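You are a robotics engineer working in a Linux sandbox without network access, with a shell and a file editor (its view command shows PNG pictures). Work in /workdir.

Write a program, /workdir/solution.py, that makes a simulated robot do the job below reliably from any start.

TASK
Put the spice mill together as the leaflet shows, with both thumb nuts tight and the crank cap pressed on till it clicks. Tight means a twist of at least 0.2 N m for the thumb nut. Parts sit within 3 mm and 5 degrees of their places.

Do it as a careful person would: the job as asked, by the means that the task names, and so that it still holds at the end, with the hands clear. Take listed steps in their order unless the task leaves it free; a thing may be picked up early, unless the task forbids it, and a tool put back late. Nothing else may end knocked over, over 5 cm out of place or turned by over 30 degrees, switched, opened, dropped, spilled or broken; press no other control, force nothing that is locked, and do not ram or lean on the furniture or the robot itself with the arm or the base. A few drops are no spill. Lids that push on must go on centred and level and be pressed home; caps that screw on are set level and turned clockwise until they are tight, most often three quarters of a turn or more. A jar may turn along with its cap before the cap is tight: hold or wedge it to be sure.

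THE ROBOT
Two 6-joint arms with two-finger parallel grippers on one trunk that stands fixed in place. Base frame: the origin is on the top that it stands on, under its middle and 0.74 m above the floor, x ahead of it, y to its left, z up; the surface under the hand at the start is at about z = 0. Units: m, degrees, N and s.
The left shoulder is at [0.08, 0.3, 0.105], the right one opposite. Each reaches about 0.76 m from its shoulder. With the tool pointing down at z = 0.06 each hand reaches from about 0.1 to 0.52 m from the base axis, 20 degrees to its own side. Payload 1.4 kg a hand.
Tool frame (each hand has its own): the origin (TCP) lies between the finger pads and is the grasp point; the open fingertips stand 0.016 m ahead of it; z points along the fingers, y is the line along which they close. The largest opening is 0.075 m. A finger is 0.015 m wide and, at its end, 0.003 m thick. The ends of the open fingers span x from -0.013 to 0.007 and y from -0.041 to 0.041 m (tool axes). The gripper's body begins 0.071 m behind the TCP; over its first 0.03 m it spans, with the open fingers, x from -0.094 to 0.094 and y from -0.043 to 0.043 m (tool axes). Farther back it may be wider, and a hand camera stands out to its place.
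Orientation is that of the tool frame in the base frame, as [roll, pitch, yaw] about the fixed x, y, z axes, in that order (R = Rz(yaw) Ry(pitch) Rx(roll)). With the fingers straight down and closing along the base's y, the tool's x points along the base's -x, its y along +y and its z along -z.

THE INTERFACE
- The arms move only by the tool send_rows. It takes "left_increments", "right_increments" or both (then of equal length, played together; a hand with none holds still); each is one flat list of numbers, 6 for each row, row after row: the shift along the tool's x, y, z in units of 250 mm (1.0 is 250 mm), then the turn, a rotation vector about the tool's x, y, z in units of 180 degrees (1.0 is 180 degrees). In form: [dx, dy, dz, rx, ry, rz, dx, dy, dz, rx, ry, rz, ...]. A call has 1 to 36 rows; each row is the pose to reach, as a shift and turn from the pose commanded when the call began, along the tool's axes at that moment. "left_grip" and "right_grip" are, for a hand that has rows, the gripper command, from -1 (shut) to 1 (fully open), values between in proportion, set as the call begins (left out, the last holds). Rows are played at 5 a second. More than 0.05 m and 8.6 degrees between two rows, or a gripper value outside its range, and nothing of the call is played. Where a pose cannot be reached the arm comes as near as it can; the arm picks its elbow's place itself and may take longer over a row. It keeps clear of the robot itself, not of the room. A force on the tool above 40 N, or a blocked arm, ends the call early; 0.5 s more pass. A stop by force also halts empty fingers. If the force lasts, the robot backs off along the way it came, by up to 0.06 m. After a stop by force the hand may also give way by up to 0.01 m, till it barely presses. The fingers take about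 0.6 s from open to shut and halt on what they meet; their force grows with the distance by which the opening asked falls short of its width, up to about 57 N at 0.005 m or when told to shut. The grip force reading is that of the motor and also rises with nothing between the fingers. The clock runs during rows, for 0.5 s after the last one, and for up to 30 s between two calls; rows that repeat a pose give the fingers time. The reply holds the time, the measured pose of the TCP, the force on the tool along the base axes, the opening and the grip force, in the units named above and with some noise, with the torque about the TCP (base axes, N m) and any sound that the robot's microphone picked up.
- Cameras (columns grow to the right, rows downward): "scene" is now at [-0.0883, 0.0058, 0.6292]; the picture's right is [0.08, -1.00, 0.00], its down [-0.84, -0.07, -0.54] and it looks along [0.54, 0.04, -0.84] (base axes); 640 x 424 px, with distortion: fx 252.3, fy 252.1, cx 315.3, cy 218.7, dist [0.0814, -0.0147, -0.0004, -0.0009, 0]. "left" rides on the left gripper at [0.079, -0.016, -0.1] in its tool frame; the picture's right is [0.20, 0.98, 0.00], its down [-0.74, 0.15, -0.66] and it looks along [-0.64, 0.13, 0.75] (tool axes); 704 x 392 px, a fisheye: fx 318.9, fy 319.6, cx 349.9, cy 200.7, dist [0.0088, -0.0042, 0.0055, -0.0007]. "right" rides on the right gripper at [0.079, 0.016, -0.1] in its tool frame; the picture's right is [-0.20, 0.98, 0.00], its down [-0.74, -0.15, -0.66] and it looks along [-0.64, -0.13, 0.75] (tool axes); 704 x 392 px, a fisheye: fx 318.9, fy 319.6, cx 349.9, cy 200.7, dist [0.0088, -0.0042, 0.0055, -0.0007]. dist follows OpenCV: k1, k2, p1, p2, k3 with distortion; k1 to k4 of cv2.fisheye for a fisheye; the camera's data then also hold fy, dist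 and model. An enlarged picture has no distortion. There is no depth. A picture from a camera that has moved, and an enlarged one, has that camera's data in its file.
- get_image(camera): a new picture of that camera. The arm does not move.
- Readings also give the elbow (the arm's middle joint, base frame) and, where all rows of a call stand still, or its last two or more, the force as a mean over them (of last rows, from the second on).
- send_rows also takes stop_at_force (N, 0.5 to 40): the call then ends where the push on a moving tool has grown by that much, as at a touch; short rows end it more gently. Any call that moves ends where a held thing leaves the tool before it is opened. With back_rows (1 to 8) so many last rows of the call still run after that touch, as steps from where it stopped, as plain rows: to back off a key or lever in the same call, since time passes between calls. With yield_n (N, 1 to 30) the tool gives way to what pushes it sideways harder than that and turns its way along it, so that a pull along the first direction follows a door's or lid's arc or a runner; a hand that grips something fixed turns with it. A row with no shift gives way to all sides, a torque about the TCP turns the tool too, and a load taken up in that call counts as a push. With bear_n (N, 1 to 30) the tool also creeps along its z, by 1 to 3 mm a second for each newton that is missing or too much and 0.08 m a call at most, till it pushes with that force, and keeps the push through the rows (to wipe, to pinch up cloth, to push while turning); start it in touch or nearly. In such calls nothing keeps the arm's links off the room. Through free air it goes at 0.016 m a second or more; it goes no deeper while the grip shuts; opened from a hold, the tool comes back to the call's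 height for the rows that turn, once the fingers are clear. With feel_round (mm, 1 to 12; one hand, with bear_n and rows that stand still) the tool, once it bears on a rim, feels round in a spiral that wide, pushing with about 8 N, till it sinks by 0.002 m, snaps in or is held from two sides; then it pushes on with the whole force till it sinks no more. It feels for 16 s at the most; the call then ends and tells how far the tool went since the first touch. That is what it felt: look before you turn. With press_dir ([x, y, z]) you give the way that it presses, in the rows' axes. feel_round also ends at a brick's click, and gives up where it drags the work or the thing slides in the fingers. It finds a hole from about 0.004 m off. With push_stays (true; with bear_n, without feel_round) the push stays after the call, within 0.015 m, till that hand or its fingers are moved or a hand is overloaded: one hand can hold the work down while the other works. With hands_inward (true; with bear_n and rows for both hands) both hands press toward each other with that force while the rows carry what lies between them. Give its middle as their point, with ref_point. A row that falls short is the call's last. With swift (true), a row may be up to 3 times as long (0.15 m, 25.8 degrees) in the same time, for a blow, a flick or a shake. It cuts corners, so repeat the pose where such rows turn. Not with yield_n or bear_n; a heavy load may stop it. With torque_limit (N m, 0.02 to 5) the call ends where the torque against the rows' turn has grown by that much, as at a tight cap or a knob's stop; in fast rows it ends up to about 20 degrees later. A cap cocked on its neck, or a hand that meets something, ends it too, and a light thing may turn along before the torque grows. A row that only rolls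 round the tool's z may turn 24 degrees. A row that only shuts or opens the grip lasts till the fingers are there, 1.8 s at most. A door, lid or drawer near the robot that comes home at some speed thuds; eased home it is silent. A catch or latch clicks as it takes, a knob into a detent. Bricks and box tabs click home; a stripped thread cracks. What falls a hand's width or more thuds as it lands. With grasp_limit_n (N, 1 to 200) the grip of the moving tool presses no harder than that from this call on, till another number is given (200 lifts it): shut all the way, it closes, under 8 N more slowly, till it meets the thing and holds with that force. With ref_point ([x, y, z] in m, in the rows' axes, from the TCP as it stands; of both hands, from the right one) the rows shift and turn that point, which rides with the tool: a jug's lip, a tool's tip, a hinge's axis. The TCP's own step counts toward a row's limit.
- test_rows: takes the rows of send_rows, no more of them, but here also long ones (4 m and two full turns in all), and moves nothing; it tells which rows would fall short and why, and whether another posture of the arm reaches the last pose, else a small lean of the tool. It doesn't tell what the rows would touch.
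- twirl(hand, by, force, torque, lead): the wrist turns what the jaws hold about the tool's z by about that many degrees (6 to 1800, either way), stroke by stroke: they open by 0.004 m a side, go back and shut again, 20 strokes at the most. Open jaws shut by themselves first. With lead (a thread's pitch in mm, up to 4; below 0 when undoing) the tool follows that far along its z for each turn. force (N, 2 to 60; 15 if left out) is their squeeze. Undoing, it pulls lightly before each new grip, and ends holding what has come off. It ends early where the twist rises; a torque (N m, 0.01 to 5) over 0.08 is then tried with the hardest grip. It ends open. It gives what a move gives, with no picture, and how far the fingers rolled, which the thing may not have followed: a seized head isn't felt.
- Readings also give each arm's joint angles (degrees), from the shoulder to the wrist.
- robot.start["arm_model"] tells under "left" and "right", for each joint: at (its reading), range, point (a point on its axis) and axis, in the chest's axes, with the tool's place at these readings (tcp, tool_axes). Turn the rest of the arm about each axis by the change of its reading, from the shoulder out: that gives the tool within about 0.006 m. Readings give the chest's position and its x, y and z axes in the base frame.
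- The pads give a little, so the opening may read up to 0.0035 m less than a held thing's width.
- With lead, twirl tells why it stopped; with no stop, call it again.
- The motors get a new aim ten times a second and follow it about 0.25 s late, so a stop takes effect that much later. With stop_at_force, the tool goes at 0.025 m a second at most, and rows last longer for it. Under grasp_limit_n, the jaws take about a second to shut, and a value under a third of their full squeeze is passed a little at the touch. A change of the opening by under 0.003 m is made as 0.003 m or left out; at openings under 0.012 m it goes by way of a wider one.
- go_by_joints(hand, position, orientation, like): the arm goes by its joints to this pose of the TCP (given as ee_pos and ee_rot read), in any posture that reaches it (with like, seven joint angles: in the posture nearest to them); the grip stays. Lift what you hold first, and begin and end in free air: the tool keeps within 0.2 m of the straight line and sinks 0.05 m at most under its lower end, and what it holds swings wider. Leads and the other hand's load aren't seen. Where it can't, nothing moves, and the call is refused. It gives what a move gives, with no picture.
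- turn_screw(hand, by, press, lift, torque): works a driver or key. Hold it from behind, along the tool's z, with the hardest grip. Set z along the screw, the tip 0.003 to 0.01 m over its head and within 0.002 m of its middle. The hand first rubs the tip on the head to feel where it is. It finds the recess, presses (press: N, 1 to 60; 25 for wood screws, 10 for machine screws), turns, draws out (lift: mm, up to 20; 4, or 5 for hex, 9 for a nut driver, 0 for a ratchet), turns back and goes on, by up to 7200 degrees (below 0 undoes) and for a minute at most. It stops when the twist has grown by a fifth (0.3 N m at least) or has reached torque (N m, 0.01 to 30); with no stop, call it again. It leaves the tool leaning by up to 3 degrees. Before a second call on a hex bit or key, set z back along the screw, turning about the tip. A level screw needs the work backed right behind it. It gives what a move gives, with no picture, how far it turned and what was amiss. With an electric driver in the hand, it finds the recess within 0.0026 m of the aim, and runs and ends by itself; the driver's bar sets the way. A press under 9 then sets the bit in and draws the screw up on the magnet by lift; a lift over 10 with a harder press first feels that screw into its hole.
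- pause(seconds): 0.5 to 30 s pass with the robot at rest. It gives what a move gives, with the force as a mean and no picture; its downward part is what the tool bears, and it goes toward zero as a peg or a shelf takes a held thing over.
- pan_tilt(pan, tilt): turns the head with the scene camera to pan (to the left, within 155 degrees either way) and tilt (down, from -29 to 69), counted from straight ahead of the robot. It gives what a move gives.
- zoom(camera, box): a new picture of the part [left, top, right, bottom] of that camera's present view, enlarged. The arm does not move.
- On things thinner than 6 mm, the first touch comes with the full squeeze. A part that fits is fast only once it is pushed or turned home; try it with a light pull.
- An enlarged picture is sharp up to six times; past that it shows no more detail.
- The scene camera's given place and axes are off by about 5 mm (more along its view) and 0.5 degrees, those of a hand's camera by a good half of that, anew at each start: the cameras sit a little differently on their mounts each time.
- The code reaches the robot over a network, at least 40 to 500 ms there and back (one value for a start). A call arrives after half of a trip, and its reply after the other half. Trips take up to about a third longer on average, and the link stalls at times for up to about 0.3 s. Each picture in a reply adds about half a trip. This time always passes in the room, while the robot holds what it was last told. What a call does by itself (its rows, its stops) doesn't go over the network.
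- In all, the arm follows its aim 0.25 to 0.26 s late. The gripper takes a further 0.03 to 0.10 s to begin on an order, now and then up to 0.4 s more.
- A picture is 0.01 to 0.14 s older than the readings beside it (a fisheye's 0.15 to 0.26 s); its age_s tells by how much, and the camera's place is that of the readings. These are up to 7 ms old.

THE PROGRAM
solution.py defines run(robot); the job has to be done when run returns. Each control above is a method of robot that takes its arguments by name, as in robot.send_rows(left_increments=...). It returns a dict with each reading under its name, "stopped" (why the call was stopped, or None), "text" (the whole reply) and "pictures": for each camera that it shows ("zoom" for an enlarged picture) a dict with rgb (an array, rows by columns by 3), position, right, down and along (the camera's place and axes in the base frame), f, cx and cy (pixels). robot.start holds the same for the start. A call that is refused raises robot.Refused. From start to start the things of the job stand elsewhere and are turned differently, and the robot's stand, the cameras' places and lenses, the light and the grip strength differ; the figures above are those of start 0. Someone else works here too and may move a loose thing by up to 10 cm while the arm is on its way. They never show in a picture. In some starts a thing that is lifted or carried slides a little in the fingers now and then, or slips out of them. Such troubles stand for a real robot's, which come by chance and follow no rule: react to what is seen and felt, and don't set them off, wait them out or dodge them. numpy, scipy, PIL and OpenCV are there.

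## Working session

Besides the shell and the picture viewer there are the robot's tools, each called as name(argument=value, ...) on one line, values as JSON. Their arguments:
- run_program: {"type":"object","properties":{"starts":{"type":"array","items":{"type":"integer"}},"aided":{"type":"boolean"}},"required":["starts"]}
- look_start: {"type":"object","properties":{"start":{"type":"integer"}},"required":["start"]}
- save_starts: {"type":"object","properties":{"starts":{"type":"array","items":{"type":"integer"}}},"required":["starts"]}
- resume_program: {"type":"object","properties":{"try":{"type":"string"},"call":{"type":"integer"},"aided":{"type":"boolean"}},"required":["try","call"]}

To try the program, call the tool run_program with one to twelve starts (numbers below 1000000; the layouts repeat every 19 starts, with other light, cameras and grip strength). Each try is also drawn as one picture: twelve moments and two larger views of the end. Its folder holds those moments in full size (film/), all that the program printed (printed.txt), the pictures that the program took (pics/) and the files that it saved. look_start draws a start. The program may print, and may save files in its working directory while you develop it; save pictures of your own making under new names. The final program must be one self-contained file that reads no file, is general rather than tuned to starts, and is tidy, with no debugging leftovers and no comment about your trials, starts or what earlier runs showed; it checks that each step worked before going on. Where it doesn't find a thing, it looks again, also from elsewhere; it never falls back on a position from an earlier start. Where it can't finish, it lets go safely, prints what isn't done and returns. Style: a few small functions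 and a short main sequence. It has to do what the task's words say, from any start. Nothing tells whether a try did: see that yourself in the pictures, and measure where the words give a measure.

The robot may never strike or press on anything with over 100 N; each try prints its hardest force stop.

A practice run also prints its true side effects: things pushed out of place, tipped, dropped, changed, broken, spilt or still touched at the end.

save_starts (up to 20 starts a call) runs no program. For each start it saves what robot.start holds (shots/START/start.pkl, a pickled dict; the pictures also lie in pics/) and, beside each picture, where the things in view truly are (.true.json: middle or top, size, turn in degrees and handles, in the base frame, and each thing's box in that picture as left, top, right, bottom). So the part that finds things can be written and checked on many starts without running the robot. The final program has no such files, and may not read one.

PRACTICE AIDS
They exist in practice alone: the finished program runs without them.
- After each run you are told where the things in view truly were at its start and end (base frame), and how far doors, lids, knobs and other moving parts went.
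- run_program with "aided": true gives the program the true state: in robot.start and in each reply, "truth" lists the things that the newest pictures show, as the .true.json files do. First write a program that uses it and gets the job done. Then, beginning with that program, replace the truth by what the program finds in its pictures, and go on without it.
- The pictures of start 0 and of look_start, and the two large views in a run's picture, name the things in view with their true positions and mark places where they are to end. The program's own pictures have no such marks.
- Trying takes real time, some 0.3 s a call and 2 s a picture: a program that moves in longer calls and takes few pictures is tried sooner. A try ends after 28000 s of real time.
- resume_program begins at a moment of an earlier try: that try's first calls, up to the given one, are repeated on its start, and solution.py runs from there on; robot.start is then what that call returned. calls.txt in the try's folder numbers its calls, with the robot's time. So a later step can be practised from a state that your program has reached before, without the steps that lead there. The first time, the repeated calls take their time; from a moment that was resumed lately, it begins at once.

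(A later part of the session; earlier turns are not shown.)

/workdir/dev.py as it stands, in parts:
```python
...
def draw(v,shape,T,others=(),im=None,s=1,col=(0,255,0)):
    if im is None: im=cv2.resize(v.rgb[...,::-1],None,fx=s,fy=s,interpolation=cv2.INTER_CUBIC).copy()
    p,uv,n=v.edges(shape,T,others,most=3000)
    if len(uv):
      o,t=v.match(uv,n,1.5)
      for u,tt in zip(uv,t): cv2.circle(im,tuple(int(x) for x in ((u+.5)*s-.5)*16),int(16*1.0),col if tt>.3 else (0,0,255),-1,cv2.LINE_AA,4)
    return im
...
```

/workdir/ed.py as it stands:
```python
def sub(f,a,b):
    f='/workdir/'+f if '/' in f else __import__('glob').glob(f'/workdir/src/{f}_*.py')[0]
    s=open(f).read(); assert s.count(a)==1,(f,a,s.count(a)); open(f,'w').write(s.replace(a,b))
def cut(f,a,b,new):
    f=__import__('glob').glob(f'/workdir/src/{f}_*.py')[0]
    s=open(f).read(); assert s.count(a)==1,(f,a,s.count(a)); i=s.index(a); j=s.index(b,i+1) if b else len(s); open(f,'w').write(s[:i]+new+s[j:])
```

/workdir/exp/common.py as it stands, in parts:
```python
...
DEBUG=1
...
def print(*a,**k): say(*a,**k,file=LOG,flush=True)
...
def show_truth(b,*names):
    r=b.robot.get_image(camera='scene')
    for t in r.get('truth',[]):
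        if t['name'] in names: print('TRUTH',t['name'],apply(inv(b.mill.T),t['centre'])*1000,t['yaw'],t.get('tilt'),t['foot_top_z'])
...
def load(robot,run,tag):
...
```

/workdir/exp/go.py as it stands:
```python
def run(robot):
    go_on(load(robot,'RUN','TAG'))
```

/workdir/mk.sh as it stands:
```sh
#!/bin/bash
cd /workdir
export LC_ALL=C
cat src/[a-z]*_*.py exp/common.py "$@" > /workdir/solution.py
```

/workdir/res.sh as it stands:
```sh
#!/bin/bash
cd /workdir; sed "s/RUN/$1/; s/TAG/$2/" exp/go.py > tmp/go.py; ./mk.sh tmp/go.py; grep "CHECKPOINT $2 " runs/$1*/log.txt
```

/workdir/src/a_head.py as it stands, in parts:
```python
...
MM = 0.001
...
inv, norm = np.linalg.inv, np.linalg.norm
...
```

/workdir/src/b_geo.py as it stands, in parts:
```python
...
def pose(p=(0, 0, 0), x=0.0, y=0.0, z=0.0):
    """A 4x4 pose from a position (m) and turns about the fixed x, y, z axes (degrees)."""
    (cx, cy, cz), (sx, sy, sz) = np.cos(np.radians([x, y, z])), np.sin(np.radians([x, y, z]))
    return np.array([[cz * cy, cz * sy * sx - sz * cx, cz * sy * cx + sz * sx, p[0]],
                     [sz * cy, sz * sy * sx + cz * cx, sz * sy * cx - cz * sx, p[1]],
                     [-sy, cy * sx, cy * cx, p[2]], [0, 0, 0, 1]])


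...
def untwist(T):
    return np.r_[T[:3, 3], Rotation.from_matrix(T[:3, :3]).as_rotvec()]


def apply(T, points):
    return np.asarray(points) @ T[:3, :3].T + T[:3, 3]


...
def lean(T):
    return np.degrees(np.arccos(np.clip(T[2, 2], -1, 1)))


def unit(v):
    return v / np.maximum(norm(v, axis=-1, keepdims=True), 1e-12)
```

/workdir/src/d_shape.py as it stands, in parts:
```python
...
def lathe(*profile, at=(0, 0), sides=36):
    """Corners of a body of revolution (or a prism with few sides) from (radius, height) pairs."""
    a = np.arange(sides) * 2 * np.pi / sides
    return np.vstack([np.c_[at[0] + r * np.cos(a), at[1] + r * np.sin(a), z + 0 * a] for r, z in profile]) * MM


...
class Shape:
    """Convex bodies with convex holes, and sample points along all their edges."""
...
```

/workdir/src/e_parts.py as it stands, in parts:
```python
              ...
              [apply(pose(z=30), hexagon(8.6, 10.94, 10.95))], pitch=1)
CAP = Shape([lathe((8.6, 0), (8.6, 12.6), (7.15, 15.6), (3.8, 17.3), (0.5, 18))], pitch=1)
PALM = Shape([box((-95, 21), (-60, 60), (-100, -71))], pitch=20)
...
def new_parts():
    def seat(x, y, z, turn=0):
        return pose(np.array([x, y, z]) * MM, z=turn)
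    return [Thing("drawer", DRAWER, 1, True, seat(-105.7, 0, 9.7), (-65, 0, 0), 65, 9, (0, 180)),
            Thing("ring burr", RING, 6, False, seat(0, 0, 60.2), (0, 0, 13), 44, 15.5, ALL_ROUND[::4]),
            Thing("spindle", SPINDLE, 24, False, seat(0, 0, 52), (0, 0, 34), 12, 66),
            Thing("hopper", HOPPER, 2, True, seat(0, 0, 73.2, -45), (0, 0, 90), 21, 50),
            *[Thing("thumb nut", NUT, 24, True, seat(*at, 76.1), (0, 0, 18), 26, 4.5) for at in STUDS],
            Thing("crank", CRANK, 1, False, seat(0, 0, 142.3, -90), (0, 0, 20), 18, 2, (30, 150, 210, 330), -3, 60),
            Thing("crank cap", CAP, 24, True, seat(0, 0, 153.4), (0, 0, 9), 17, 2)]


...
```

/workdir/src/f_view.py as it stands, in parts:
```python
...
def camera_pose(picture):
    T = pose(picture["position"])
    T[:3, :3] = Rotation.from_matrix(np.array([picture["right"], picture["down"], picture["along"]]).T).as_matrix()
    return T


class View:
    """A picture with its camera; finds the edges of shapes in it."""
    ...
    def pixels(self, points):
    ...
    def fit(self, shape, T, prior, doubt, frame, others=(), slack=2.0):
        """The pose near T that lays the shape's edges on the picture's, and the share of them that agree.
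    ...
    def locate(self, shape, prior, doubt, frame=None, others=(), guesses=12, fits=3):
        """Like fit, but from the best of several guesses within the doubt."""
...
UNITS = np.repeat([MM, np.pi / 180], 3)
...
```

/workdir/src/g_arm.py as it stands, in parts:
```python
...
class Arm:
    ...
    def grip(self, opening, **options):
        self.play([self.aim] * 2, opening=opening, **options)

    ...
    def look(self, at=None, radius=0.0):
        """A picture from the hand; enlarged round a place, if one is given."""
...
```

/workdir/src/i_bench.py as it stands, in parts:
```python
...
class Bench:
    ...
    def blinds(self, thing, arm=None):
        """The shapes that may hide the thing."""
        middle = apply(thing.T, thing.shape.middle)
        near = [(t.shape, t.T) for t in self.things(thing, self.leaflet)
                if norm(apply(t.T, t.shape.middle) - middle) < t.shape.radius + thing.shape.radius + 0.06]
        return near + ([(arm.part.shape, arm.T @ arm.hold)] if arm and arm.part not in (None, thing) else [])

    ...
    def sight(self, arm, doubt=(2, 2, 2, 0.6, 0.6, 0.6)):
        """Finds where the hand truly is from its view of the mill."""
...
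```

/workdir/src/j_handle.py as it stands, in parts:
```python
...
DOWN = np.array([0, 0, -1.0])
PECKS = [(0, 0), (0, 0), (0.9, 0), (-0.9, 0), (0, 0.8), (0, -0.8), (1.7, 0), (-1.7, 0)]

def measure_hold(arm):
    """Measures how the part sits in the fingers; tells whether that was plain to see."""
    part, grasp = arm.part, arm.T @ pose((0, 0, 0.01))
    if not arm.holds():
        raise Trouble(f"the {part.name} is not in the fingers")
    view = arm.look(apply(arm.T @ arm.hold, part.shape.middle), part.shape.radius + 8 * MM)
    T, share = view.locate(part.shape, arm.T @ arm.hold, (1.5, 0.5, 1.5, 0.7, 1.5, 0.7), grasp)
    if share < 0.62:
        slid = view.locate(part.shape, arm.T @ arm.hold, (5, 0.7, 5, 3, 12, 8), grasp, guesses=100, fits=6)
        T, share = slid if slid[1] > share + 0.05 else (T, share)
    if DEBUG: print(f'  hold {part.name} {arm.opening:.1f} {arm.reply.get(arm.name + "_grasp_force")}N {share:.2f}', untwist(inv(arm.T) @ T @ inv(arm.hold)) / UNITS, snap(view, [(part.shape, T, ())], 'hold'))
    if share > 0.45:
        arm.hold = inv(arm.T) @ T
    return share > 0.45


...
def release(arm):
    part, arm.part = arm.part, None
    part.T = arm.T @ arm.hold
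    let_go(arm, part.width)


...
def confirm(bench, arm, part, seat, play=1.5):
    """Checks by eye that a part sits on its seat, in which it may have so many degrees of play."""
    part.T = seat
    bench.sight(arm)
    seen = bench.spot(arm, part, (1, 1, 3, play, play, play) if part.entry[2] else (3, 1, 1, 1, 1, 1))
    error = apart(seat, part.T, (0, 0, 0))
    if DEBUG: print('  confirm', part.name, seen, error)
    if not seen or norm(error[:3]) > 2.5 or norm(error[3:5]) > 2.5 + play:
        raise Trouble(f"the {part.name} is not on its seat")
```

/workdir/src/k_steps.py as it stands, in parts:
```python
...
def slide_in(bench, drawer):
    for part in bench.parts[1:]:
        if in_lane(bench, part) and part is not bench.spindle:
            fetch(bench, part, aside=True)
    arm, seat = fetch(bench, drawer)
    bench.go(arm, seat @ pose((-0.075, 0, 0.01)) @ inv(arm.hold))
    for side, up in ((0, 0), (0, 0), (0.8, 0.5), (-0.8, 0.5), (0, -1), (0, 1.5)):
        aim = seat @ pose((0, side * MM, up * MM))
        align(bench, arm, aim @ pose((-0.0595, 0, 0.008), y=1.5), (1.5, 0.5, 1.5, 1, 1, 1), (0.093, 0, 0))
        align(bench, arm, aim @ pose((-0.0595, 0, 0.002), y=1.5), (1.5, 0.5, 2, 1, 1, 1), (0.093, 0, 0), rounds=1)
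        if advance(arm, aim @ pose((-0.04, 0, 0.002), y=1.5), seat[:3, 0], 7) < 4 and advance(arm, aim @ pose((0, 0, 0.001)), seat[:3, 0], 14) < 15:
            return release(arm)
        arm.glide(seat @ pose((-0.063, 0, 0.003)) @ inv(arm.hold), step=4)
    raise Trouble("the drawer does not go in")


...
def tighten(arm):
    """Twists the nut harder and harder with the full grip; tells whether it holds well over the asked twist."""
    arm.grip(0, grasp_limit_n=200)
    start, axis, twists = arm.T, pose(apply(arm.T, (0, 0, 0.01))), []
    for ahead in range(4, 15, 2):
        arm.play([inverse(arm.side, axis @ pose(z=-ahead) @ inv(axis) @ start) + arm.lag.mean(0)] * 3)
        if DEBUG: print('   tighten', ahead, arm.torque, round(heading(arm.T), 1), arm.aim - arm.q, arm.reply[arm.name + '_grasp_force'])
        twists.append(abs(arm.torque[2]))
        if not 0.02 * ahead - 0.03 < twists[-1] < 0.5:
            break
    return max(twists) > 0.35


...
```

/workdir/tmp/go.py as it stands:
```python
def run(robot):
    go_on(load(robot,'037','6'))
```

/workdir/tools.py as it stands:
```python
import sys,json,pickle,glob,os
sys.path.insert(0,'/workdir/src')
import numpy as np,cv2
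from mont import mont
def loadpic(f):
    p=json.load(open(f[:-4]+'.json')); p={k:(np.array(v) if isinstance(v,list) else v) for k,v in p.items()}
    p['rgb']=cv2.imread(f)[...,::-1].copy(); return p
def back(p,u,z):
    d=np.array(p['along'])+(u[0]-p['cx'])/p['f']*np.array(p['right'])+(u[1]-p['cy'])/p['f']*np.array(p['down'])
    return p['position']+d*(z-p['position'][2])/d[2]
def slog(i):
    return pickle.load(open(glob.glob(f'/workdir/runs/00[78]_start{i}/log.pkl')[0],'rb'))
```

```bash
cd /workdir; cut -c1-150 runs/040_start3/log.txt | grep -v "^  sight" | head -75
```

```text
  check block shown 1.00 share 0.77
  check crank cap shown 0.99 share 0.97
plan crank cap 3.6 left 24 60 
  spot crank cap 0.88 [-1.01  1.64  2.56 -0.55  0.53  0.28] #1
  spot crank cap 0.87 [ 0.98 -0.25 -1.11 -0.98  0.25  0.17] #2
  hold crank cap 16.5 52.2N 0.91 [-0.55 -0.55  0.62 -0.76  0.5   0.29] #3
  spot crank 0.89 [ 0.37  0.97  0.09 -0.35  0.    0.06] #5
  hold crank cap 16.5 51.9N 0.90 [-0.11 -0.04  0.17 -0.12  0.12  0.01] #6
  align [ -2.58   4.58 -23.86   0.16   0.53  -0.07]
  align [-0.72 -0.8  -0.06 -0.96  0.08 -1.91]
  align [ 0.19  0.03 -0.24 -0.66 -0.3  -1.8 ]
   dip (0, 0) [-0.06 -0.32  1.21  0.93  0.51  1.85] [-4.9  5.2  1.6]
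   dip shake [-0.51  0.04  1.64  0.91  0.5   2.09] [-1.5  2.1 -1.2]
  hold crank cap 16.5 52.0N 0.88 [ 0.19 -0.01 -0.14  0.07 -0.25 -0.06] #10
  align [-0.35  0.05  0.6  -0.39 -0.63 -2.42]
   dip (0, 0) [ 0.71 -0.3   1.39  0.66  0.84  2.51] [-4.9  5.5  1.2]
   dip shake [-0.15  0.29  1.72  0.65  0.84  2.81] [-1.1  1.3 -0.4]
  hold crank cap 16.5 51.5N 0.87 [-0.09  0.01  0.07  0.06  0.16 -0.07] #12
  align [-2.16 -0.37 -1.35 -0.19 -0.94 -3.  ]
  align [-1.18 -0.29 -2.04 -0.68 -0.43  2.  ]
  align [-0.23  0.13  0.51 -0.4  -1.05  0.5 ]
  align [ 0.06  0.79 -0.3  -0.15 -1.15  0.68]
   dip (0.9, 0) [ 1.31 -0.55  1.52  0.62  1.05 -1.34] [-3.1  4.3 -0.2]
   dip shake [ 0.17 -0.4   1.84  0.55  1.12 -1.24] [-1.3  2.1  0.8]
  hold crank cap 16.5 52.3N 0.89 [-0.    0.02  0.01  0.11  0.14 -0.01] #17
  align [-1.01 -0.74 -4.11  0.11 -0.74  1.01]
  align [-0.05  0.21 -1.02  0.24 -0.22  2.25]
   dip (-0.9, 0) [ 0.46 -0.33  1.63  0.07  0.33 -2.28] [-3.1  3.   1.9]
   dip shake [-0.16  0.22  2.02  0.05  0.49 -2.19] [-1.6  3.   0.1]
  hold crank cap 16.5 52.0N 0.88 [ 0.01 -0.01 -0.01 -0.01  0.04 -0.02] #20
  align [-1.61  0.3   0.92  0.05 -0.63  1.93]
  align [ 0.21 -0.22  0.58  0.21 -1.28  0.45]
  align [ 0.02 -0.11  0.01 -0.01 -0.66 -1.3 ]
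   dip (0, 0.8) [-0.08 -0.38  1.25  0.3   0.87  1.21] [-5.9  6.4  1.6]
   dip shake [-0.01  0.52  1.73  0.36  0.94  1.51] [ 0.8 -1.2  1.7]
  hold crank cap 16.5 52.1N 0.87 [ 0.09  0.01 -0.04  0.07 -0.16 -0.07] #24
  align [ 0.64  1.23  0.64 -0.02 -0.92 -1.58]
  align [-0.98 -0.11  0.31 -0.71 -0.19  0.7 ]
  align [ 1.36 -1.75  0.04 -0.82 -0.9  -0.43]
  align [-0.55 -0.25 -1.33 -0.53 -0.42 -0.08]
   dip (0, -0.8) [ 1.62 -0.96  1.77  0.63  0.76  0.25] [-3.9  4.6  0.5]
   dip shake [ 0.41 -0.6   2.03  0.7   0.97  0.41] [-0.4  0.1  0.6]
  hold crank cap 16.5 51.9N 0.88 [-0.16  0.03  0.06  0.05  0.65 -0.02] #29
  align [-3.2   0.97  1.07 -0.85 -1.42 -0.58]
  align [ 1.01  0.22 -0.76  0.37 -1.05  1.85]
  align [-0.94  0.65  0.69  0.07 -0.92  1.81]
  align [-0.59  0.71 -0.33  0.26 -1.04  1.32]
   dip (1.7, 0) [ 0.83  0.49 -0.27  0.58  1.29 -2.09] [-4.8  2.5  0. ]
   dip shake [-1.98  2.3  -0.8   0.93  1.92 -1.93] [ 0.7 -0.8  0.6]
  hold crank cap 16.5 51.8N 0.88 [ 0.24 -0.06 -0.35  0.14  0.38 -0.08] #34
  align [ 5.12 -3.84  1.08 -0.52 -2.36  1.93]
  align [ 0.34 -0.24 -0.1  -0.27 -0.42  0.53]
   dip (-1.7, 0) [-0.09  0.08  1.42  0.42  0.53 -0.45] [-3.6  4.8  1. ]
   dip shake [-0.78  0.44  1.82  0.45  0.63 -0.48] [ 0.2 -0.4  0.8]
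Fitting the crank cap: the crank cap does not go in.
  hold crank cap 16.5 52.3N 0.87 [ 0.9  -0.21 -1.11 -0.41 -1.96  0.23] #37
  check block shown 1.00 share 0.77
  check crank cap shown 0.98 share 0.97
plan crank cap 4.8 right 16 -75 
  spot crank cap 0.88 [-2.2  -4.06  7.52  0.01  0.76 -0.39] #38
  spot crank cap 0.82 [-1.07  0.39 -0.83  0.01  0.29  0.4 ] #39
  hold crank cap 16.5 52.2N 0.85 [-2.46  0.34  0.49  0.29  1.76 -0.21] #40
  spot crank 0.82 [-0.61 -0.13 -0.03  0.02 -0.28  0.46] #42
  hold crank cap 16.5 51.6N 0.83 [ 1.54  0.54 -1.89  1.22 -1.75 -0.35] #43
  align [ -4.51  -3.72 -23.     0.09   3.15   0.04]
  align [-0.26  2.35 -0.49 -1.58 -0.31 -0.75]
  align [ 0.31  1.35 -0.36 -1.45  0.22  0.26]
  align [ 0.01  1.17 -0.46 -1.42  0.31  0.09]
   dip (0, 0) [ 0.31  0.6   3.16  1.24 -0.42  0.64] [-3.  -2.9  3. ]
   dip shake [ 0.39  0.22  3.64  1.24 -0.42  0.54] [-0.6 -0.3  1.8]
  hold crank cap 16.5 51.8N 0.83 [ 0.35  0.05 -0.27 -0.34 -0.86  0.08] #48
  align [-0.62  0.2  -0.6  -2.37  0.71 -0.43]
  align [-0.29 -0.53 -0.38 -1.1   1.48 -0.04]
  align [-0.49  1.85 -0.63 -1.12  1.65 -0.79]
  align [-0.42  0.22 -0.31 -1.07  1.39  0.43]
```

```bash
cd /workdir; cat > tmp/lag.py <<'EOF'
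import sys,numpy as np
np.set_printoptions(precision=2,suppress=True,linewidth=200)
for l in sys.stdin:
    w=l.split(); v=np.array(w[3:],float)
    print(w[0][:6],w[1],'moved',v[6:12]-v[:6],'lag',v[12:18]-v[6:12],'F',v[18:], 'q',v[6:12].round())
EOF
sed -n 9,40p runs/040_start3/lag.txt | python3 tmp/lag.py
```

```text
settle 1 moved [ 0.   0.  -0.1 -0.1  0.9  1.4] lag [-0.16 -0.44 -0.25 -0.13  1.09  0.84] F [ 1.  -0.8  0.2] q [50. 20. 67. 70. 93.  7.]
settle 1 moved [0.  0.  0.  0.  0.1 0.6] lag [-0.14 -0.5  -0.18 -0.13  1.31  1.1 ] F [-0.1 -0.5 -0.1] q [50. 20. 67. 70. 93.  7.]
settle 1 moved [ 0.   0.   0.   0.1 -0.1 -0.6] lag [-0.18 -0.47 -0.23 -0.2   0.08 -1.05] F [ 0.3 -1.  -0.2] q [50. 20. 67. 70. 93.  7.]
settle 1 moved [ 0.   0.   0.   0.   0.  -0.4] lag [-0.17 -0.51 -0.2  -0.21 -0.05 -0.86] F [ 0.3 -0.8 -0.1] q [50. 20. 67. 70. 93.  6.]
settle 1 moved [ 0.   0.   0.  -0.1  0.   0.2] lag [-0.14 -0.52 -0.18 -0.12  0.01  1.12] F [ 0.4 -1.6  0.2] q [50. 20. 67. 70. 93.  6.]
settle 1 moved [-0.1  0.   0.   0.1  0.   0.3] lag [-0.09 -0.5  -0.22 -0.2  -0.07  0.95] F [-0.1 -0.6 -1.2] q [50. 20. 67. 70. 93.  7.]
settle 1 moved [ 0.   0.   0.  -0.1 -0.1  1. ] lag [-0.13 -0.51 -0.15 -0.16  0.    1.21] F [ 2.1 -2.6  1.4] q [50. 20. 67. 70. 93.  8.]
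settle 1 moved [ 0.   0.   0.   0.1 -0.5 -1. ] lag [-0.16 -0.61 -0.08 -0.33 -1.08 -0.89] F [-1.9  0.8 -2.2] q [50. 20. 67. 70. 93.  7.]
dip 1 moved [ 0.   0.4 -0.2  0.1  0.1  0. ] lag [-0.18  1.57 -0.14 -0.2  -0.23 -0.03] F [-3.5  3.5 -0.2] q [50. 21. 67. 70. 93.  7.]
dip 1 moved [ 0.   0.   0.  -0.1  0.   0. ] lag [-0.1   1.87 -0.13 -0.13 -0.05  0.07] F [-2.8  3.   2. ] q [50. 21. 67. 70. 93.  7.]
dip 1 moved [0.1 0.  0.  0.1 0.1 0. ] lag [-0.19  2.17 -0.17 -0.21 -0.05  0.08] F [-4.6  5.2  0.7] q [50. 21. 67. 70. 93.  7.]
dip 1 moved [ 0.   0.2 -0.2  0.1  0.   0. ] lag [-0.16  2.27  0.01 -0.32 -0.07  0.02] F [-4.9  5.2  1.6] q [50. 21. 67. 70. 93.  7.]
press 1 moved [-0.1 -0.1  0.   0.1 -0.2  0.5] lag [-0.03  0.38  0.44  0.78  0.03 -0.36] F [-1.5  2.1 -1.2] q [50. 21. 67. 70. 93.  7.]
dip 1 moved [-0.2 -0.2  0.1 -0.1 -0.1  0. ] lag [ 0.08 -2.02 -0.21 -0.14  0.12  0.02] F [ 1.8 -2.1 -0.5] q [50. 21. 67. 70. 93.  7.]
dip 1 moved [-0.1  0.3 -0.2  0.1  0.   0. ] lag [-0.13  1.49  0.   -0.32 -0.12  0.04] F [-3.5  3.7  0.2] q [49. 21. 67. 70. 93.  7.]
dip 1 moved [0.  0.  0.  0.  0.1 0. ] lag [-0.14  1.79 -0.24 -0.2  -0.05  0.1 ] F [-4.2  4.3 -1. ] q [49. 21. 67. 70. 93.  7.]
dip 1 moved [0. 0. 0. 0. 0. 0.] lag [-0.15  2.09 -0.23 -0.22 -0.05  0.09] F [-2.9  1.8  0.9] q [49. 21. 67. 70. 93.  7.]
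dip 1 moved [ 0.   0.2 -0.3  0.2  0.   0.1] lag [-0.12  2.19  0.04 -0.41 -0.04  0.02] F [-4.9  5.5  1.2] q [49. 21. 67. 70. 93.  7.]
press 1 moved [ 0.  -0.1  0.   0.2 -0.1  0.2] lag [ 0.04  0.55  0.26  0.75  0.05 -0.32] F [-1.1  1.3 -0.4] q [49. 21. 67. 70. 93.  8.]
dip 1 moved [-0.1 -0.1  0.  -0.1 -0.1  0. ] lag [ 0.03 -2.05 -0.11 -0.2   0.16  0.15] F [ 1.6 -0.9 -1.1] q [49. 21. 67. 70. 92.  8.]
dip 1 moved [ 0.  -0.3  0.   0.   0.   0. ] lag [-0.16 -2.05 -0.28 -0.13 -0.02  0.16] F [-0.3 -0.8 -2. ] q [49. 21. 67. 70. 92.  8.]
settle 1 moved [-0.1  0.1 -0.1  0.1 -1.6 -3.5] lag [-0.15 -0.61 -0.09 -0.34 -0.93 -1.05] F [-1.8  0.6 -2.8] q [49. 21. 66. 70. 91.  4.]
settle 1 moved [ 0.   0.   0.   0.   0.1 -1.1] lag [-0.13 -0.52 -0.24  1.17 -0.13 -0.79] F [-1.1 -0.7  0. ] q [49. 21. 66. 70. 91.  3.]
settle 1 moved [0.1 0.  0.  0.  0.1 0.6] lag [-0.19 -0.61 -0.2  -0.21 -0.03  0.86] F [-0.6  1.4 -0.7] q [49. 21. 66. 70. 91.  4.]
settle 1 moved [-0.1 -0.1  0.   0.   0.   0.1] lag [-0.09 -0.5  -0.22 -0.21 -0.04  1.09] F [-0.4  1.1 -1.3] q [49. 21. 66. 70. 91.  4.]
settle 1 moved [ 0.   0.1 -0.1  0.   0.  -0.9] lag [-0.12 -0.6  -0.14 -0.19 -0.08 -0.96] F [-1.   0.7 -1.6] q [49. 21. 66. 70. 91.  3.]
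settle 1 moved [ 0.  -0.1  0.1  0.  -0.1 -0.1] lag [-0.09 -0.52 -0.2  -0.19  0.05 -0.87] F [ 0.3 -0.9 -0.7] q [49. 21. 66. 70. 91.  3.]
settle 1 moved [0.  0.  0.  0.  0.  1.6] lag [-0.14 -0.46 -0.28 -0.14 -0.01  0.86] F [ 2.1 -1.9  1.1] q [49. 21. 66. 70. 91.  4.]
settle 1 moved [ 0.   0.   0.3  0.   0.1 -0.2] lag [-0.1  -0.46  1.   -0.13  0.   -0.99] F [ 2.2 -2.6  2.3] q [49. 21. 67. 70. 91.  4.]
settle 1 moved [ 0.   0.   0.3  0.   0.  -0.3] lag [-0.1  -0.54 -0.56 -0.15  0.02 -0.91] F [-0.7  1.2 -2.7] q [49. 21. 67. 70. 91.  4.]
settle 1 moved [ 0.   0.   0.  -0.4 -0.1  0.1] lag [-0.11 -0.53 -0.21 -1.38  0.09 -0.15] F [ 0.4 -1.1  0.7] q [49. 21. 67. 70. 91.  4.]
settle 1 moved [0.  0.  0.  0.  0.1 0. ] lag [-0.15 -0.52 -0.26 -0.17 -0.12  1.23] F [ 0.4  0.2 -0.7] q [49. 21. 67. 70. 91.  4.]
```

```bash
cd /workdir; python3 - <<'EOF'
import json,glob
seen={}
for f in sorted(glob.glob('shots/*/pics/*scene*.true.json')+glob.glob('shots/*/*scene*.true.json')):
    d=json.load(open(f))
    L=d if isinstance(d,list) else d.get('things',d)
    for t in L:
        seen.setdefault(t['name'],[]).append((t.get('size'),t.get('foot_top_z')))
for k,v in seen.items(): print(k,len(v),sorted(set(map(str,v)))[:5])
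EOF
grep -h "hold " runs/035*/log.txt | cut -c1-100 | awk '{print $2,$3,$4,$5}' | sort | uniq -c | head -30; grep -h "confirm" runs/03[5-8]*/log.txt | cut -c1-100
```

```text
mill drawer 19 ['([0.065, 0.114, 0.039], [0.0, 0.039])']
burr spindle 19 ['([0.025, 0.025, 0.11], [0.008, 0.118])']
brass hopper 19 ['([0.168, 0.07, 0.063], [0.0, 0.063])']
mill crank 19 ['([0.09, 0.021, 0.033], [0.0, 0.033])']
thumb nut 38 ['([0.027, 0.025, 0.018], [0.0, 0.018])']
crank cap 19 ['([0.018, 0.018, 0.018], [0.0, 0.018])']
leaflet 19 ['([0.42, 0.193, 0.265], [0.0, 0.265])']
spindle block 19 ['([0.06, 0.06, 0.016], [0.0, 0.016])']
ring burr 18 ['([0.044, 0.051, 0.026], [0.0, 0.026])']
wooden key 7 ['([0.02, 0.071, 0.012], [0.0, 0.012])']
      1 crank 17.1 0.66 [
      1 crank 17.1 0.69 [
      1 crank 17.1 0.70 [-0.02
      1 crank 17.1 0.70 [-0.07
      1 crank 17.1 0.71 [-0.17
      1 crank 17.1 0.72 [
      1 crank 17.1 0.72 [-0.01
      1 crank 17.1 0.73 [-0.
      3 crank 17.1 0.73 [-0.02
      1 crank 17.1 0.73 [-0.04
      1 crank 17.1 0.74 [
      1 crank 17.1 0.76 [-0.11
      1 crank 17.1 0.77 [
      1 crank 18.6 0.77 [
      1 crank 18.6 0.78 [-2.19
      1 crank 18.6 0.79 [
      1 drawer 64.1 0.61 [-0.1
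      1 drawer 64.1 0.62 [
      1 drawer 64.1 0.63 [
      1 drawer 64.1 0.66 [
      1 drawer 64.1 0.74 [
      1 hopper 20.3 0.84 [-0.09
      1 hopper 20.3 0.84 [-0.22
      1 hopper 20.3 0.85 [
      2 ring burr 43.5 0.68
      1 spindle 11.0 0.72 [-0.76
      1 spindle 11.3 0.59 [
      1 spindle 11.3 0.70 [
      1 thumb nut 24.9 0.73
      1 thumb nut 24.9 0.75
  confirm drawer True [-0.69 -0.44  0.57 -0.    0.5  -0.23]
  confirm ring burr True [ 0.35 -0.74  0.23  0.34  0.33  0.28]
  confirm spindle True [-0.29  1.57  0.43 -0.6  -0.03  0.49]
  confirm hopper True [-0.26 -0.43  0.5   0.17  0.09  0.23]
  confirm thumb nut True [-0.05 -0.59  0.77  0.77  0.32 -0.55]
  confirm thumb nut True [ 0.04 -0.07  1.22  0.08 -0.47 -0.26]
  confirm crank True [-1.62 -0.54 -2.26  5.35 -0.2  -1.06]
  confirm crank False [0. 0. 0. 0. 0. 0.]
  confirm thumb nut True [-0.15 -0.78  1.26  0.51  0.24 -0.02]
  confirm thumb nut True [-0.24  0.09  1.89 -0.38 -0.08 -0.32]
  confirm crank True [-0.15 -0.61 -0.01  6.06 -0.27 -2.04]
  confirm crank cap True [-3.29  1.92  3.9  -1.64 -1.42 -0.1 ]
  confirm crank cap False [ 0.  0.  0. -0. -0. -0.]
```

```bash
cd /workdir; cat src/d_shape.py; ls runs/040_start3/pics | head -12; ls runs/040_start3/pics | wc -l; ls runs/038_start3/pics | wc -l; cat dev.py | head -40
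```

```text
# ---------------------------------------------------------------- shapes (sizes in mm)

def box(xs, ys, zs):
    return np.array([(x, y, z) for x in xs for y in ys for z in zs]) * MM


def bevelled(xs, ys, zs, bevel):
    return np.vstack([box(*(np.array([xs, ys, zs]) + np.outer(1 - axis, (bevel, -bevel)))) for axis in np.eye(3)])


def lathe(*profile, at=(0, 0), sides=36):
    """Corners of a body of revolution (or a prism with few sides) from (radius, height) pairs."""
    a = np.arange(sides) * 2 * np.pi / sides
    return np.vstack([np.c_[at[0] + r * np.cos(a), at[1] + r * np.sin(a), z + 0 * a] for r, z in profile]) * MM


def rod(radius, low, high, at=(0, 0)):
    return lathe((radius, low), (radius, high), at=at)


def hexagon(flats, low, high):
    return lathe((flats / 3 ** 0.5, low), (flats / 3 ** 0.5, high), sides=6)


def span(planes, points, rays, grow):
    """Where along the rays they enter and leave a convex body, grown by a margin."""
    slope = rays @ planes[:, :3].T
    t = (grow - planes[:, 3] - points @ planes[:, :3].T) / np.where(abs(slope) < 1e-12, 1e-12, slope)
    return np.where(slope < 0, t, -np.inf).max(1), np.where(slope < 0, np.inf, t).min(1)


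def skin(corners, pitch):
    """Points all over a convex body, about a pitch (mm) apart."""
    points = []
    for a, b, c in corners[ConvexHull(corners).simplices]:
        n = int(max(norm(b - a), norm(c - a), norm(c - b)) / MM / pitch) + 1
        points += [a + (b - a) * i / n + (c - a) * j / n for i in range(n + 1) for j in range(n + 1 - i)]
    points = np.array(points)[np.argsort(-norm(points - corners.mean(0), axis=1))]
    return points[np.unique((points / MM / pitch).round(), axis=0, return_index=True)[1]]


class Shape:
    """Convex bodies with convex holes, and sample points along all their edges."""

    def __init__(self, bodies, holes=(), pitch=1.5, creases=True):
        self.pieces, self.corners = bodies, np.vstack(bodies)
        self.middle = (self.corners.min(0) + self.corners.max(0)) / 2
        self.radius = norm(self.corners - self.middle, axis=1).max()
        self.bodies, self.holes, edges = [], [], []
        for k, corners in enumerate([*bodies, *holes]):
            hull, solid = ConvexHull(corners), k < len(bodies)
            (self.bodies if solid else self.holes).append(np.unique(hull.equations.round(7), axis=0))
            for face, slot in zip(*np.nonzero(hull.neighbors > np.arange(hull.nsimplex)[:, None])):
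                n1, n2 = hull.equations[[face, hull.neighbors[face, slot]], :3]
                a, b = corners[np.delete(hull.simplices[face], slot)]
                sharp, count = creases and n1 @ n2 < 0.6, max(1, round(norm(b - a) / MM / pitch))
                if sharp or (solid and n1 @ n2 < 0.99999):
                    edges += [np.r_[a + (b - a) * (i + 0.5) / count, unit(b - a), n1, n2, sharp] for i in range(count)]
        self.edges = np.array(edges)

    def cloud(self):
        return np.vstack([skin(corners, 9) for corners in self.pieces])

    def hides(self, points, eye):
        """Which of the points (in the shape's frame) the shape hides from the eye."""
        rays, start, hidden = eye - points, np.zeros(len(points)), np.zeros(len(points), bool)
        for planes in self.holes:
            enter, leave = span(planes, points, rays, 0.2 * MM)
            start = np.where((enter < 0) & (leave > start), leave, start)
        for planes in self.bodies:
            enter, leave = span(planes, points, rays, -0.1 * MM)
            hidden |= np.maximum(enter, start) < np.minimum(leave, 1)
        return hidden

    def outline(self, T, eye, others=()):
        """Points and directions (in the shape's frame) of the edges that the eye sees."""
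        e, own_eye = self.edges, apply(inv(T), eye)
        rays = own_eye - e[:, :3]
        e = e[(e[:, 12] > 0) | ((rays * e[:, 6:9]).sum(1) * (rays * e[:, 9:12]).sum(1) < 0)]
        e = e[~self.hides(e[:, :3], own_eye)]
        for shape, S in others:
            e = e[~shape.hides(apply(inv(S) @ T, e[:, :3]), apply(inv(S), eye))]
        return e[:, :3], e[:, 3:6]


@functools.cache
def fingers(opening):
    """Both fingers in the tool frame, from cuts given as z, back, front, thickness and the pad's set-back."""
    cuts = [(15.5, -5.6, 6.5, 2.8, 0), (-11.1, -28.9, 6.7, 7.4, 0.7), (-30, -44.9, 7.6, 14.2, 2.5), (-58, -75, 12, 25, 2.5)]
    rings = [np.array([(back, set_back, z), (front, 0, z), (front, thick, z)]) + (0, opening / 2, 0)
             for z, back, front, thick, set_back in cuts]
    return Shape([np.vstack(pair) * (MM, side * MM, MM) for side in (1, -1) for pair in zip(rings, rings[1:])], creases=False)


1002_zoom.json
1002_zoom.png
1003_zoom.json
1003_zoom.png
1010_zoom.json
1010_zoom.png
1016_zoom.json
1016_zoom.png
1017_zoom.json
1017_zoom.png
1024_zoom.json
1024_zoom.png
154
78
import sys; sys.path.insert(0,'/workdir')
from tools import *
import time
DEBUG=False
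for f in sorted(glob.glob('/workdir/src/[a-g]*_*.py')): exec(open(f).read())
np.set_printoptions(precision=2,suppress=True,linewidth=180)
def draw(v,shape,T,others=(),im=None,s=1,col=(0,255,0)):
    if im is None: im=cv2.resize(v.rgb[...,::-1],None,fx=s,fy=s,interpolation=cv2.INTER_CUBIC).copy()
    p,uv,n=v.edges(shape,T,others,most=3000)
    if len(uv):
      o,t=v.match(uv,n,1.5)
      for u,tt in zip(uv,t): cv2.circle(im,tuple(int(x) for x in ((u+.5)*s-.5)*16),int(16*1.0),col if tt>.3 else (0,0,255),-1,cv2.LINE_AA,4)
    return im
NAME={'mill drawer':'drawer','ring burr':'ring','burr spindle':'spindle','brass hopper':'hopper','mill crank':'crank','thumb nut':'nut','crank cap':'cap'}
def truepose(t):
    n=NAME[t['name']]; c=t['centre']; T=pose((c[0],c[1],t['foot_top_z'][0]),z=t['yaw'])
    if n=='drawer': return T@pose(z=90)@pose((-0.031,0,0))
    if n=='ring': return T@pose(z=90)
    if n=='crank': return T@pose((-0.0355,0,0))
    return T
```

```bash
cd /workdir; cat > tmp/prof.py <<'EOF'
from dev import *
from PIL import Image
from scipy.optimize import minimize
def pics(run):
    fs=sorted(glob.glob(f'runs/{run}*/pics/*.json'),key=lambda f:int(f.split('/')[-1].split('_')[0]))
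    return [f for f in fs if 'true' not in f]
def load(f):
    d=json.load(open(f)); d['rgb']=np.array(Image.open(f[:-5]+'.png').convert('RGB')); return d
if __name__=='__main__':
  for run in ('038','040'):
    for f in pics(run):
        d=json.load(open(f))
        if d.get('f',0)>1500: print(f.split('/')[-1],round(d['f']),np.round(d['position'],3),np.round(d['along'],2),end=' | ')
    print()
EOF
PYTHONPATH=. python3 tmp/prof.py | cut -c1-1500; cat runs/040_start3/pics/1002_zoom.json
```

```text
{"position": [0.2454, -0.0956, 0.2591], "right": [-0.5633, 0.8221, 0.0831], "down": [0.5121, 0.2684, 0.8159], "along": [0.6484, 0.5021, -0.5721], "f": 1858.2, "cx": 323.6, "cy": 493.4, "age_s": 0.218}Traceback (most recent call last):
  File "/workdir/tmp/prof.py", line 1, in <module>
    from dev import *
  File "/workdir/dev.py", line 2, in <module>
    from tools import *
  File "/workdir/tools.py", line 3, in <module>
    import numpy as np,cv2
ModuleNotFoundError: No module named 'cv2'
```

```bash
cd /workdir; echo $PYTHONPATH; sed -i "1i import sys; sys.path.insert(0,'/workdir')" tmp/prof.py; python3 tmp/prof.py | cut -c1-1200
```

```text
682_zoom.json 1682 [0.2  0.13 0.11] [ 0.32  0.86 -0.4 ] | 684_zoom.json 1828 [0.21 0.15 0.09] [ 0.32  0.85 -0.42] | 690_zoom.json 1854 [0.21 0.15 0.11] [ 0.33  0.83 -0.44] | 694_zoom.json 1837 [0.23 0.05 0.27] [ 0.73 -0.52 -0.44] | 732_zoom.json 1837 [0.23 0.06 0.24] [ 0.73 -0.53 -0.43] | 761_zoom.json 1837 [0.23 0.06 0.24] [ 0.73 -0.53 -0.42] | 794_zoom.json 1782 [0.22 0.07 0.27] [ 0.73 -0.53 -0.44] | 798_zoom.json 1749 [ 0.21 -0.1   0.27] [ 0.72  0.52 -0.46] | 800_zoom.json 1824 [ 0.23 -0.11  0.25] [ 0.73  0.52 -0.45] | 807_zoom.json 1850 [ 0.23 -0.1   0.24] [ 0.73  0.52 -0.45] | 811_zoom.json 1850 [ 0.24 -0.1   0.26] [ 0.72  0.53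 -0.46] | 854_zoom.json 1834 [ 0.24 -0.09  0.24] [ 0.68  0.54 -0.49] | 
683_zoom.json 1678 [0.2  0.13 0.11] [ 0.32  0.86 -0.4 ] | 685_zoom.json 1834 [0.21 0.14 0.09] [ 0.32  0.85 -0.42] | 689_zoom.json 1850 [0.21 0.15 0.11] [ 0.33  0.83 -0.44] | 693_zoom.json 1852 [0.24 0.05 0.27] [ 0.73 -0.52 -0.44] | 712_zoom.json 1847 [0.23 0.05 0.24] [ 0.74 -0.49 -0.45] | 722_zoom.json 1847 [0.23 0.05 0.25] [ 0.75 -0.48 -0.45] | 758_zoom.json 1847 [0.24 0.06 0.25] [ 0.71 -0.54 -0.45] | 770_zoom.json 1847 [0.24 0.06 0.24] [ 0.7  -0.55 -0.45] | 791_zoom.json 1847 [0.23 0.06 0.24] [ 0.74 -0.5  -0.45] | 822_zoom.json 1847 [0.24 0.06 0.24] [ 0.72 -0.51 -0.46] | 858_zoom.json 1847 [0.23 0.06 0.24] [ 0.7  -0.55 -0.46] | 877_zoom.json 1850 [0.22 0.08 0.1 ] [-0.72 -0.55 -0.42] | 885_zoom.json 1724 [ 0.08 -0.11  0.13] [ 0.33  0.74 -0.59] | 887_zoom.json 1837 [ 0.08 -0.11  0.11] [ 0.33  0.74 -0.58] | 893_zoom.json 1837 [ 0.09 -0.11  0.13] [ 0.31  0.76 -0.57] | 897_zoom.json 1852 [ 0.25 -0.09  0.28] [ 0.68  0.5  -0.54] | 932_zoom.json 1841 [ 0.24 -0.1   0.26] [ 0.65  0.51 -0.56] | 967_zoom.json 1841 [ 0.24 -0.09  0.26] [ 0.66  0.49 -0.56] | 1002_zoom.json 1858 [ 0.24 -0.1   0.26] [ 0.65  0.5  -0.57] | 1016_zoom.json 1858 [ 0.25 -0.09  0.26] [ 0.64  0.5  -0.58] | 1041_zoom.json
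```

```bash
cd /workdir; cat > tmp/prof2.py <<'EOF'
import sys; sys.path.insert(0,'/workdir/tmp')
from prof import *
items=[('038',682,.009),('038',684,.009),('038',794,.162),('038',798,.162),('038',800,.162),('040',683,.009),('040',685,.009),('040',885,.009),('040',887,.009)]
views=[];Ts=[]
for run,n,z in items:
    d=load(glob.glob(f'runs/{run}*/pics/{n}_zoom.json')[0]); v=View(d,camera_pose(d))
    ray=v.T[:3,:3]@np.array([(v.size[0]/2-d['cx'])/d['f'],(v.size[1]/2-d['cy'])/d['f'],1])
    p=v.eye+ray*(z-v.eye[2])/ray[2]
    best=max((v.locate(CAP,pose(v.eye+(p-v.eye)*s-(0,0,.009)),(8,8,8,3,3,.1),guesses=30) for s in (.85,.92,1,1.08)),key=lambda r:r[1])
    print(run,n,round(best[1],2),norm(best[0][:3,3]-v.eye)); views.append(v); Ts.append(best[0])
def shape(x): return Shape([lathe((8.9,0),(8.9,x[0]),(x[1],x[2]),(x[3],x[4]),(0.5,x[5]))],pitch=0.7)
def cost(x):
    S=shape(x); return -np.mean([v.fit(S,T,T,(8,8,8,1.5,1.5,.1),T,slack=.6)[1] for v,T in zip(views,Ts)])
x=np.array([13,7.4,16.1,3.9,17.8,18.3])
S=shape(x); Ts=[v.fit(S,T,T,(8,8,8,3,3,.1),T,slack=1)[0] for v,T in zip(views,Ts)]
r=minimize(cost,x,method='Nelder-Mead',options=dict(maxfev=150,initial_simplex=np.vstack([x,x+np.eye(6)*.4])))
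print(r.x,r.fun,cost(x)); S=shape(r.x)
ims=[]
for v,T in zip(views,Ts):
    T,s=v.fit(S,T,T,(8,8,8,1.5,1.5,.1),T,slack=.6); print(round(s,2),norm(T[:3,3]-v.eye),lean(T))
    im=draw(v,S,T); u=v.pixels(apply(T,S.middle)).astype(int); im=np.pad(im,((200,200),(200,200),(0,0)))[u[1]:u[1]+400,u[0]:u[0]+400]; ims.append(im)
cv2.imwrite('tmp/a.png',np.vstack([np.hstack(ims[i:i+3]) for i in (0,3,6)]))
EOF
rm -f tmp/a.png; time python3 tmp/prof2.py
```

```text
038 682 0.9 0.1749637248481694
038 684 0.86 0.14868372043358058
038 794 0.88 0.16473903358724357
038 798 0.87 0.17407900216581962
038 800 0.87 0.15332730620917892
040 683 0.91 0.17460605374594293
040 685 0.88 0.1487047934937204
040 885 0.88 0.16980728349924812
040 887 0.83 0.1532415103399854
[12.83  7.32 16.    3.97 17.76 18.54] -0.8996660323728365 -0.8786464142725187
0.91 0.1802679466553373 2.8382588977982683
0.9 0.15322396308285882 2.6606796539980517
0.9 0.1701425581485971 1.3739726185397634
0.88 0.17926998475517456 1.2607561500182514
0.9 0.15841436954367005 1.4307741982344138
0.91 0.17986124184092595 2.7519718790688437
0.91 0.15323973576636038 2.314180462717002
0.9 0.17548225213956745 3.651429172813972
0.89 0.15844357314471413 3.974580046758199
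real	0m35.891s
user	0m35.364s
sys	0m0.366s
```

View /workdir/tmp/a.png

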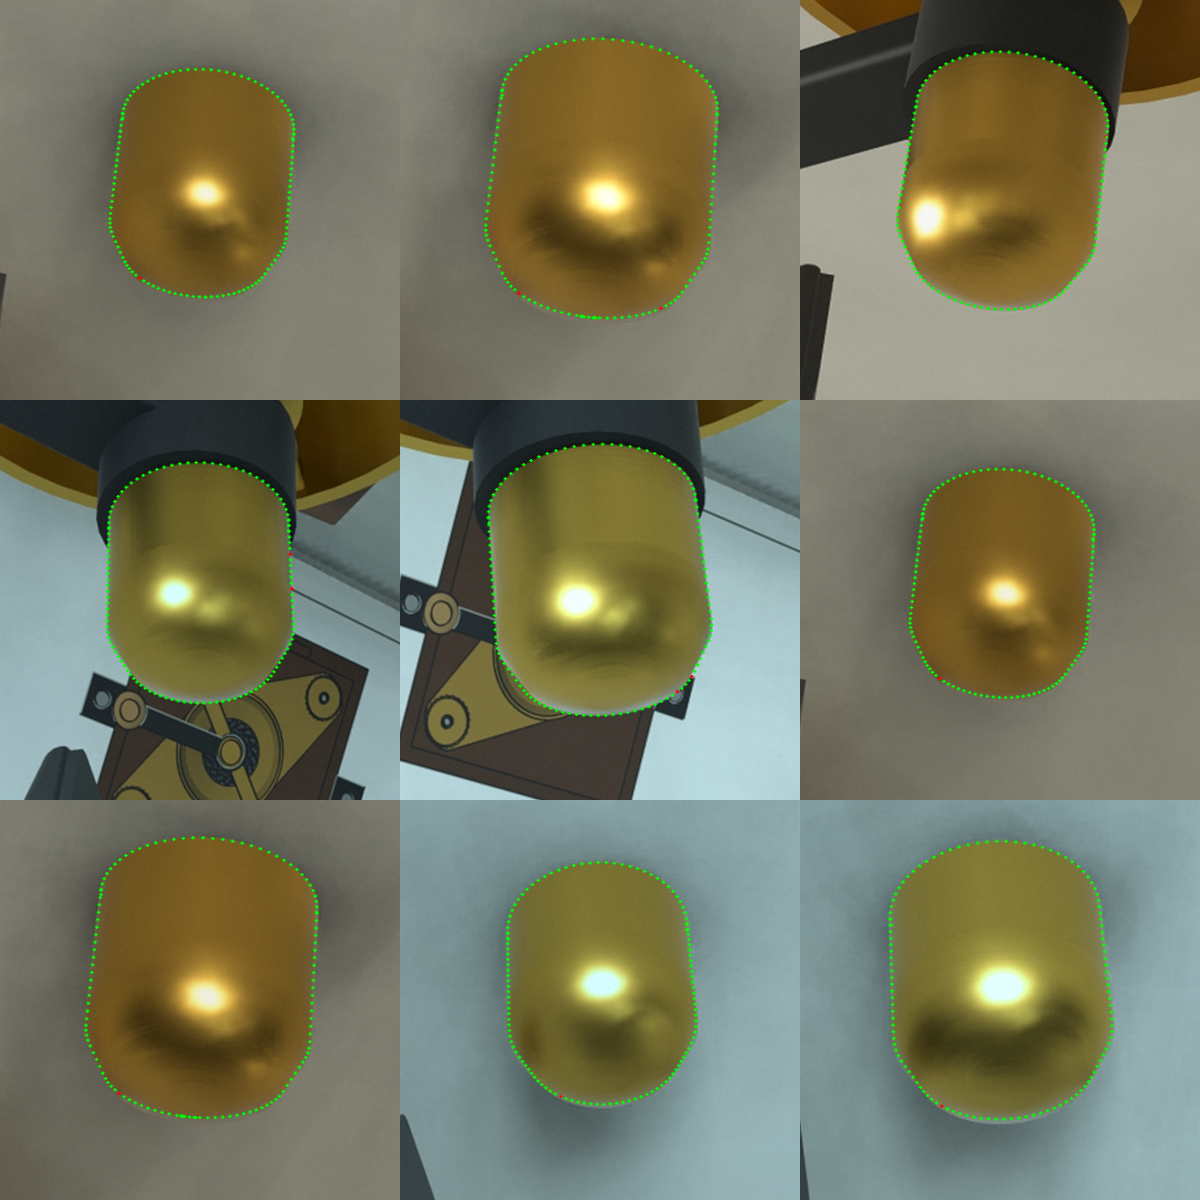

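```bash
cd /workdir; cat > tmp/e.py <<'EOF'
from ed import *
sub('e','lathe((8.6, 0), (8.6, 12.6), (7.15, 15.6), (3.8, 17.3), (0.5, 18))','lathe((8.9, 0), (8.9, 12.8), (7.3, 16), (4, 17.8), (0.5, 18.5))')
sub('e','(0, 0, 9), 17, 2)','(0, 0, 9), 18, 2)')
sub('j','PECKS = [(0, 0), (0, 0), (0.9, 0), (-0.9, 0), (0, 0.8), (0, -0.8), (1.7, 0), (-1.7, 0)]',
 'PECKS = [(0, 0), (1.1, 0), (-1.1, 0), (0, 0.9), (0, -0.9), (2.2, 0), (-2.2, 0), (0, 0), (3.3, 0), (-3.3, 0)]')
sub('j','''    arm.grip(0, grasp_limit_n=200)
    arm.part''','''    if DEBUG: bias(bench, arm, part, 'grasp')
    arm.grip(0, grasp_limit_n=200)
    arm.part''')
sub('j','''    if not seen or norm(error''','''    if DEBUG: bias(bench, arm, part, 'seat', seat)
    if not seen or norm(error''')
sub('k','''    release(arm)
    if DEBUG: show_truth(bench, 'mill crank', 'burr spindle', 'crank cap')''','''    release(arm)
    if DEBUG: bench.sight(arm); bias(bench, arm, cap, 'seat', seat); show_truth(bench, 'mill crank', 'burr spindle', 'crank cap')''')
open('exp/common.py','a').write('''
def bias(b,arm,part,tag,T0=None):
    T0=part.T if T0 is None else T0
    v=arm.look(apply(part.T,part.shape.middle),part.shape.radius+4*MM)
    T,s=v.locate(part.shape,part.T,(6,6,6,1,1,1),others=b.blinds(part,arm))
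    m0,m=apply(T0,part.shape.middle),apply(T,part.shape.middle); ray=unit(m0-v.eye)
    print(f'  BIAS {tag} {part.name} {s:.2f} along {(m-m0)@ray/MM:.2f} of {norm(m0-v.eye)/MM:.0f}',(m-m0)/MM,'in tool',apply(inv(arm.T),m)/MM)
''')
sub('j',"untwist(inv(arm.T) @ T @ inv(arm.hold)) / UNITS, snap","untwist(inv(arm.T) @ T @ inv(arm.hold)) / UNITS, apply(inv(arm.T) @ T, part.shape.middle) / MM, snap")
EOF
python3 tmp/e.py; ./res.sh 037 6
```

```text
CHECKPOINT 6 616 t 1281.2
```

resume_program(try="037_start3", call=616, aided=true)

```text
start 3: the program ran to its end; ended at 1384 s after 61 calls; force stops 0; side effects: none; picture: runs/041_start3/film.png
truly, at the start (base frame, m): mill drawer middle [0.306, 0.155, 0.02], turned -95.0 degrees; ring burr middle [0.147, 0.193, 0.013], turned -107.0 degrees; burr spindle middle [0.334, 0.295, 0.063], turned -103.0 degrees; brass hopper middle [0.427, -0.169, 0.032], turned 39.0 degrees; mill crank middle [0.198, -0.121, 0.016], turned -44.0 degrees; thumb nut middle [0.211, 0.078, 0.009], turned 63.0 degrees; thumb nut middle [0.42, -0.364, 0.009], turned -179.0 degrees; crank cap middle [0.255, 0.261, 0.009], turned 131.0 degrees; spindle block middle [0.334, 0.295, 0.008], turned -103.0 degrees; leaflet middle [0.578, 0.182, 0.133], turned -97.0 degrees
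truly, at the end (base frame, m): mill drawer middle [0.29, -0.02, 0.029], turned -90.0 degrees; ring burr middle [0.325, -0.021, 0.073], turned -90.0 degrees; burr spindle middle [0.324, -0.02, 0.107], turned -152.0 degrees; brass hopper middle [0.324, -0.02, 0.106], turned 135.0 degrees; mill crank middle [0.323, -0.057, 0.157], turned -92.0 degrees; thumb nut middle [0.274, 0.031, 0.086], turned -31.0 degrees; thumb nut middle [0.376, -0.071, 0.086], turned -136.0 degrees; crank cap middle [0.324, -0.021, 0.163], turned 30.0 degrees; spindle block middle [0.333, 0.295, 0.008], turned -103.0 degrees; leaflet middle [0.578, 0.182, 0.133], turned -97.0 degrees
```

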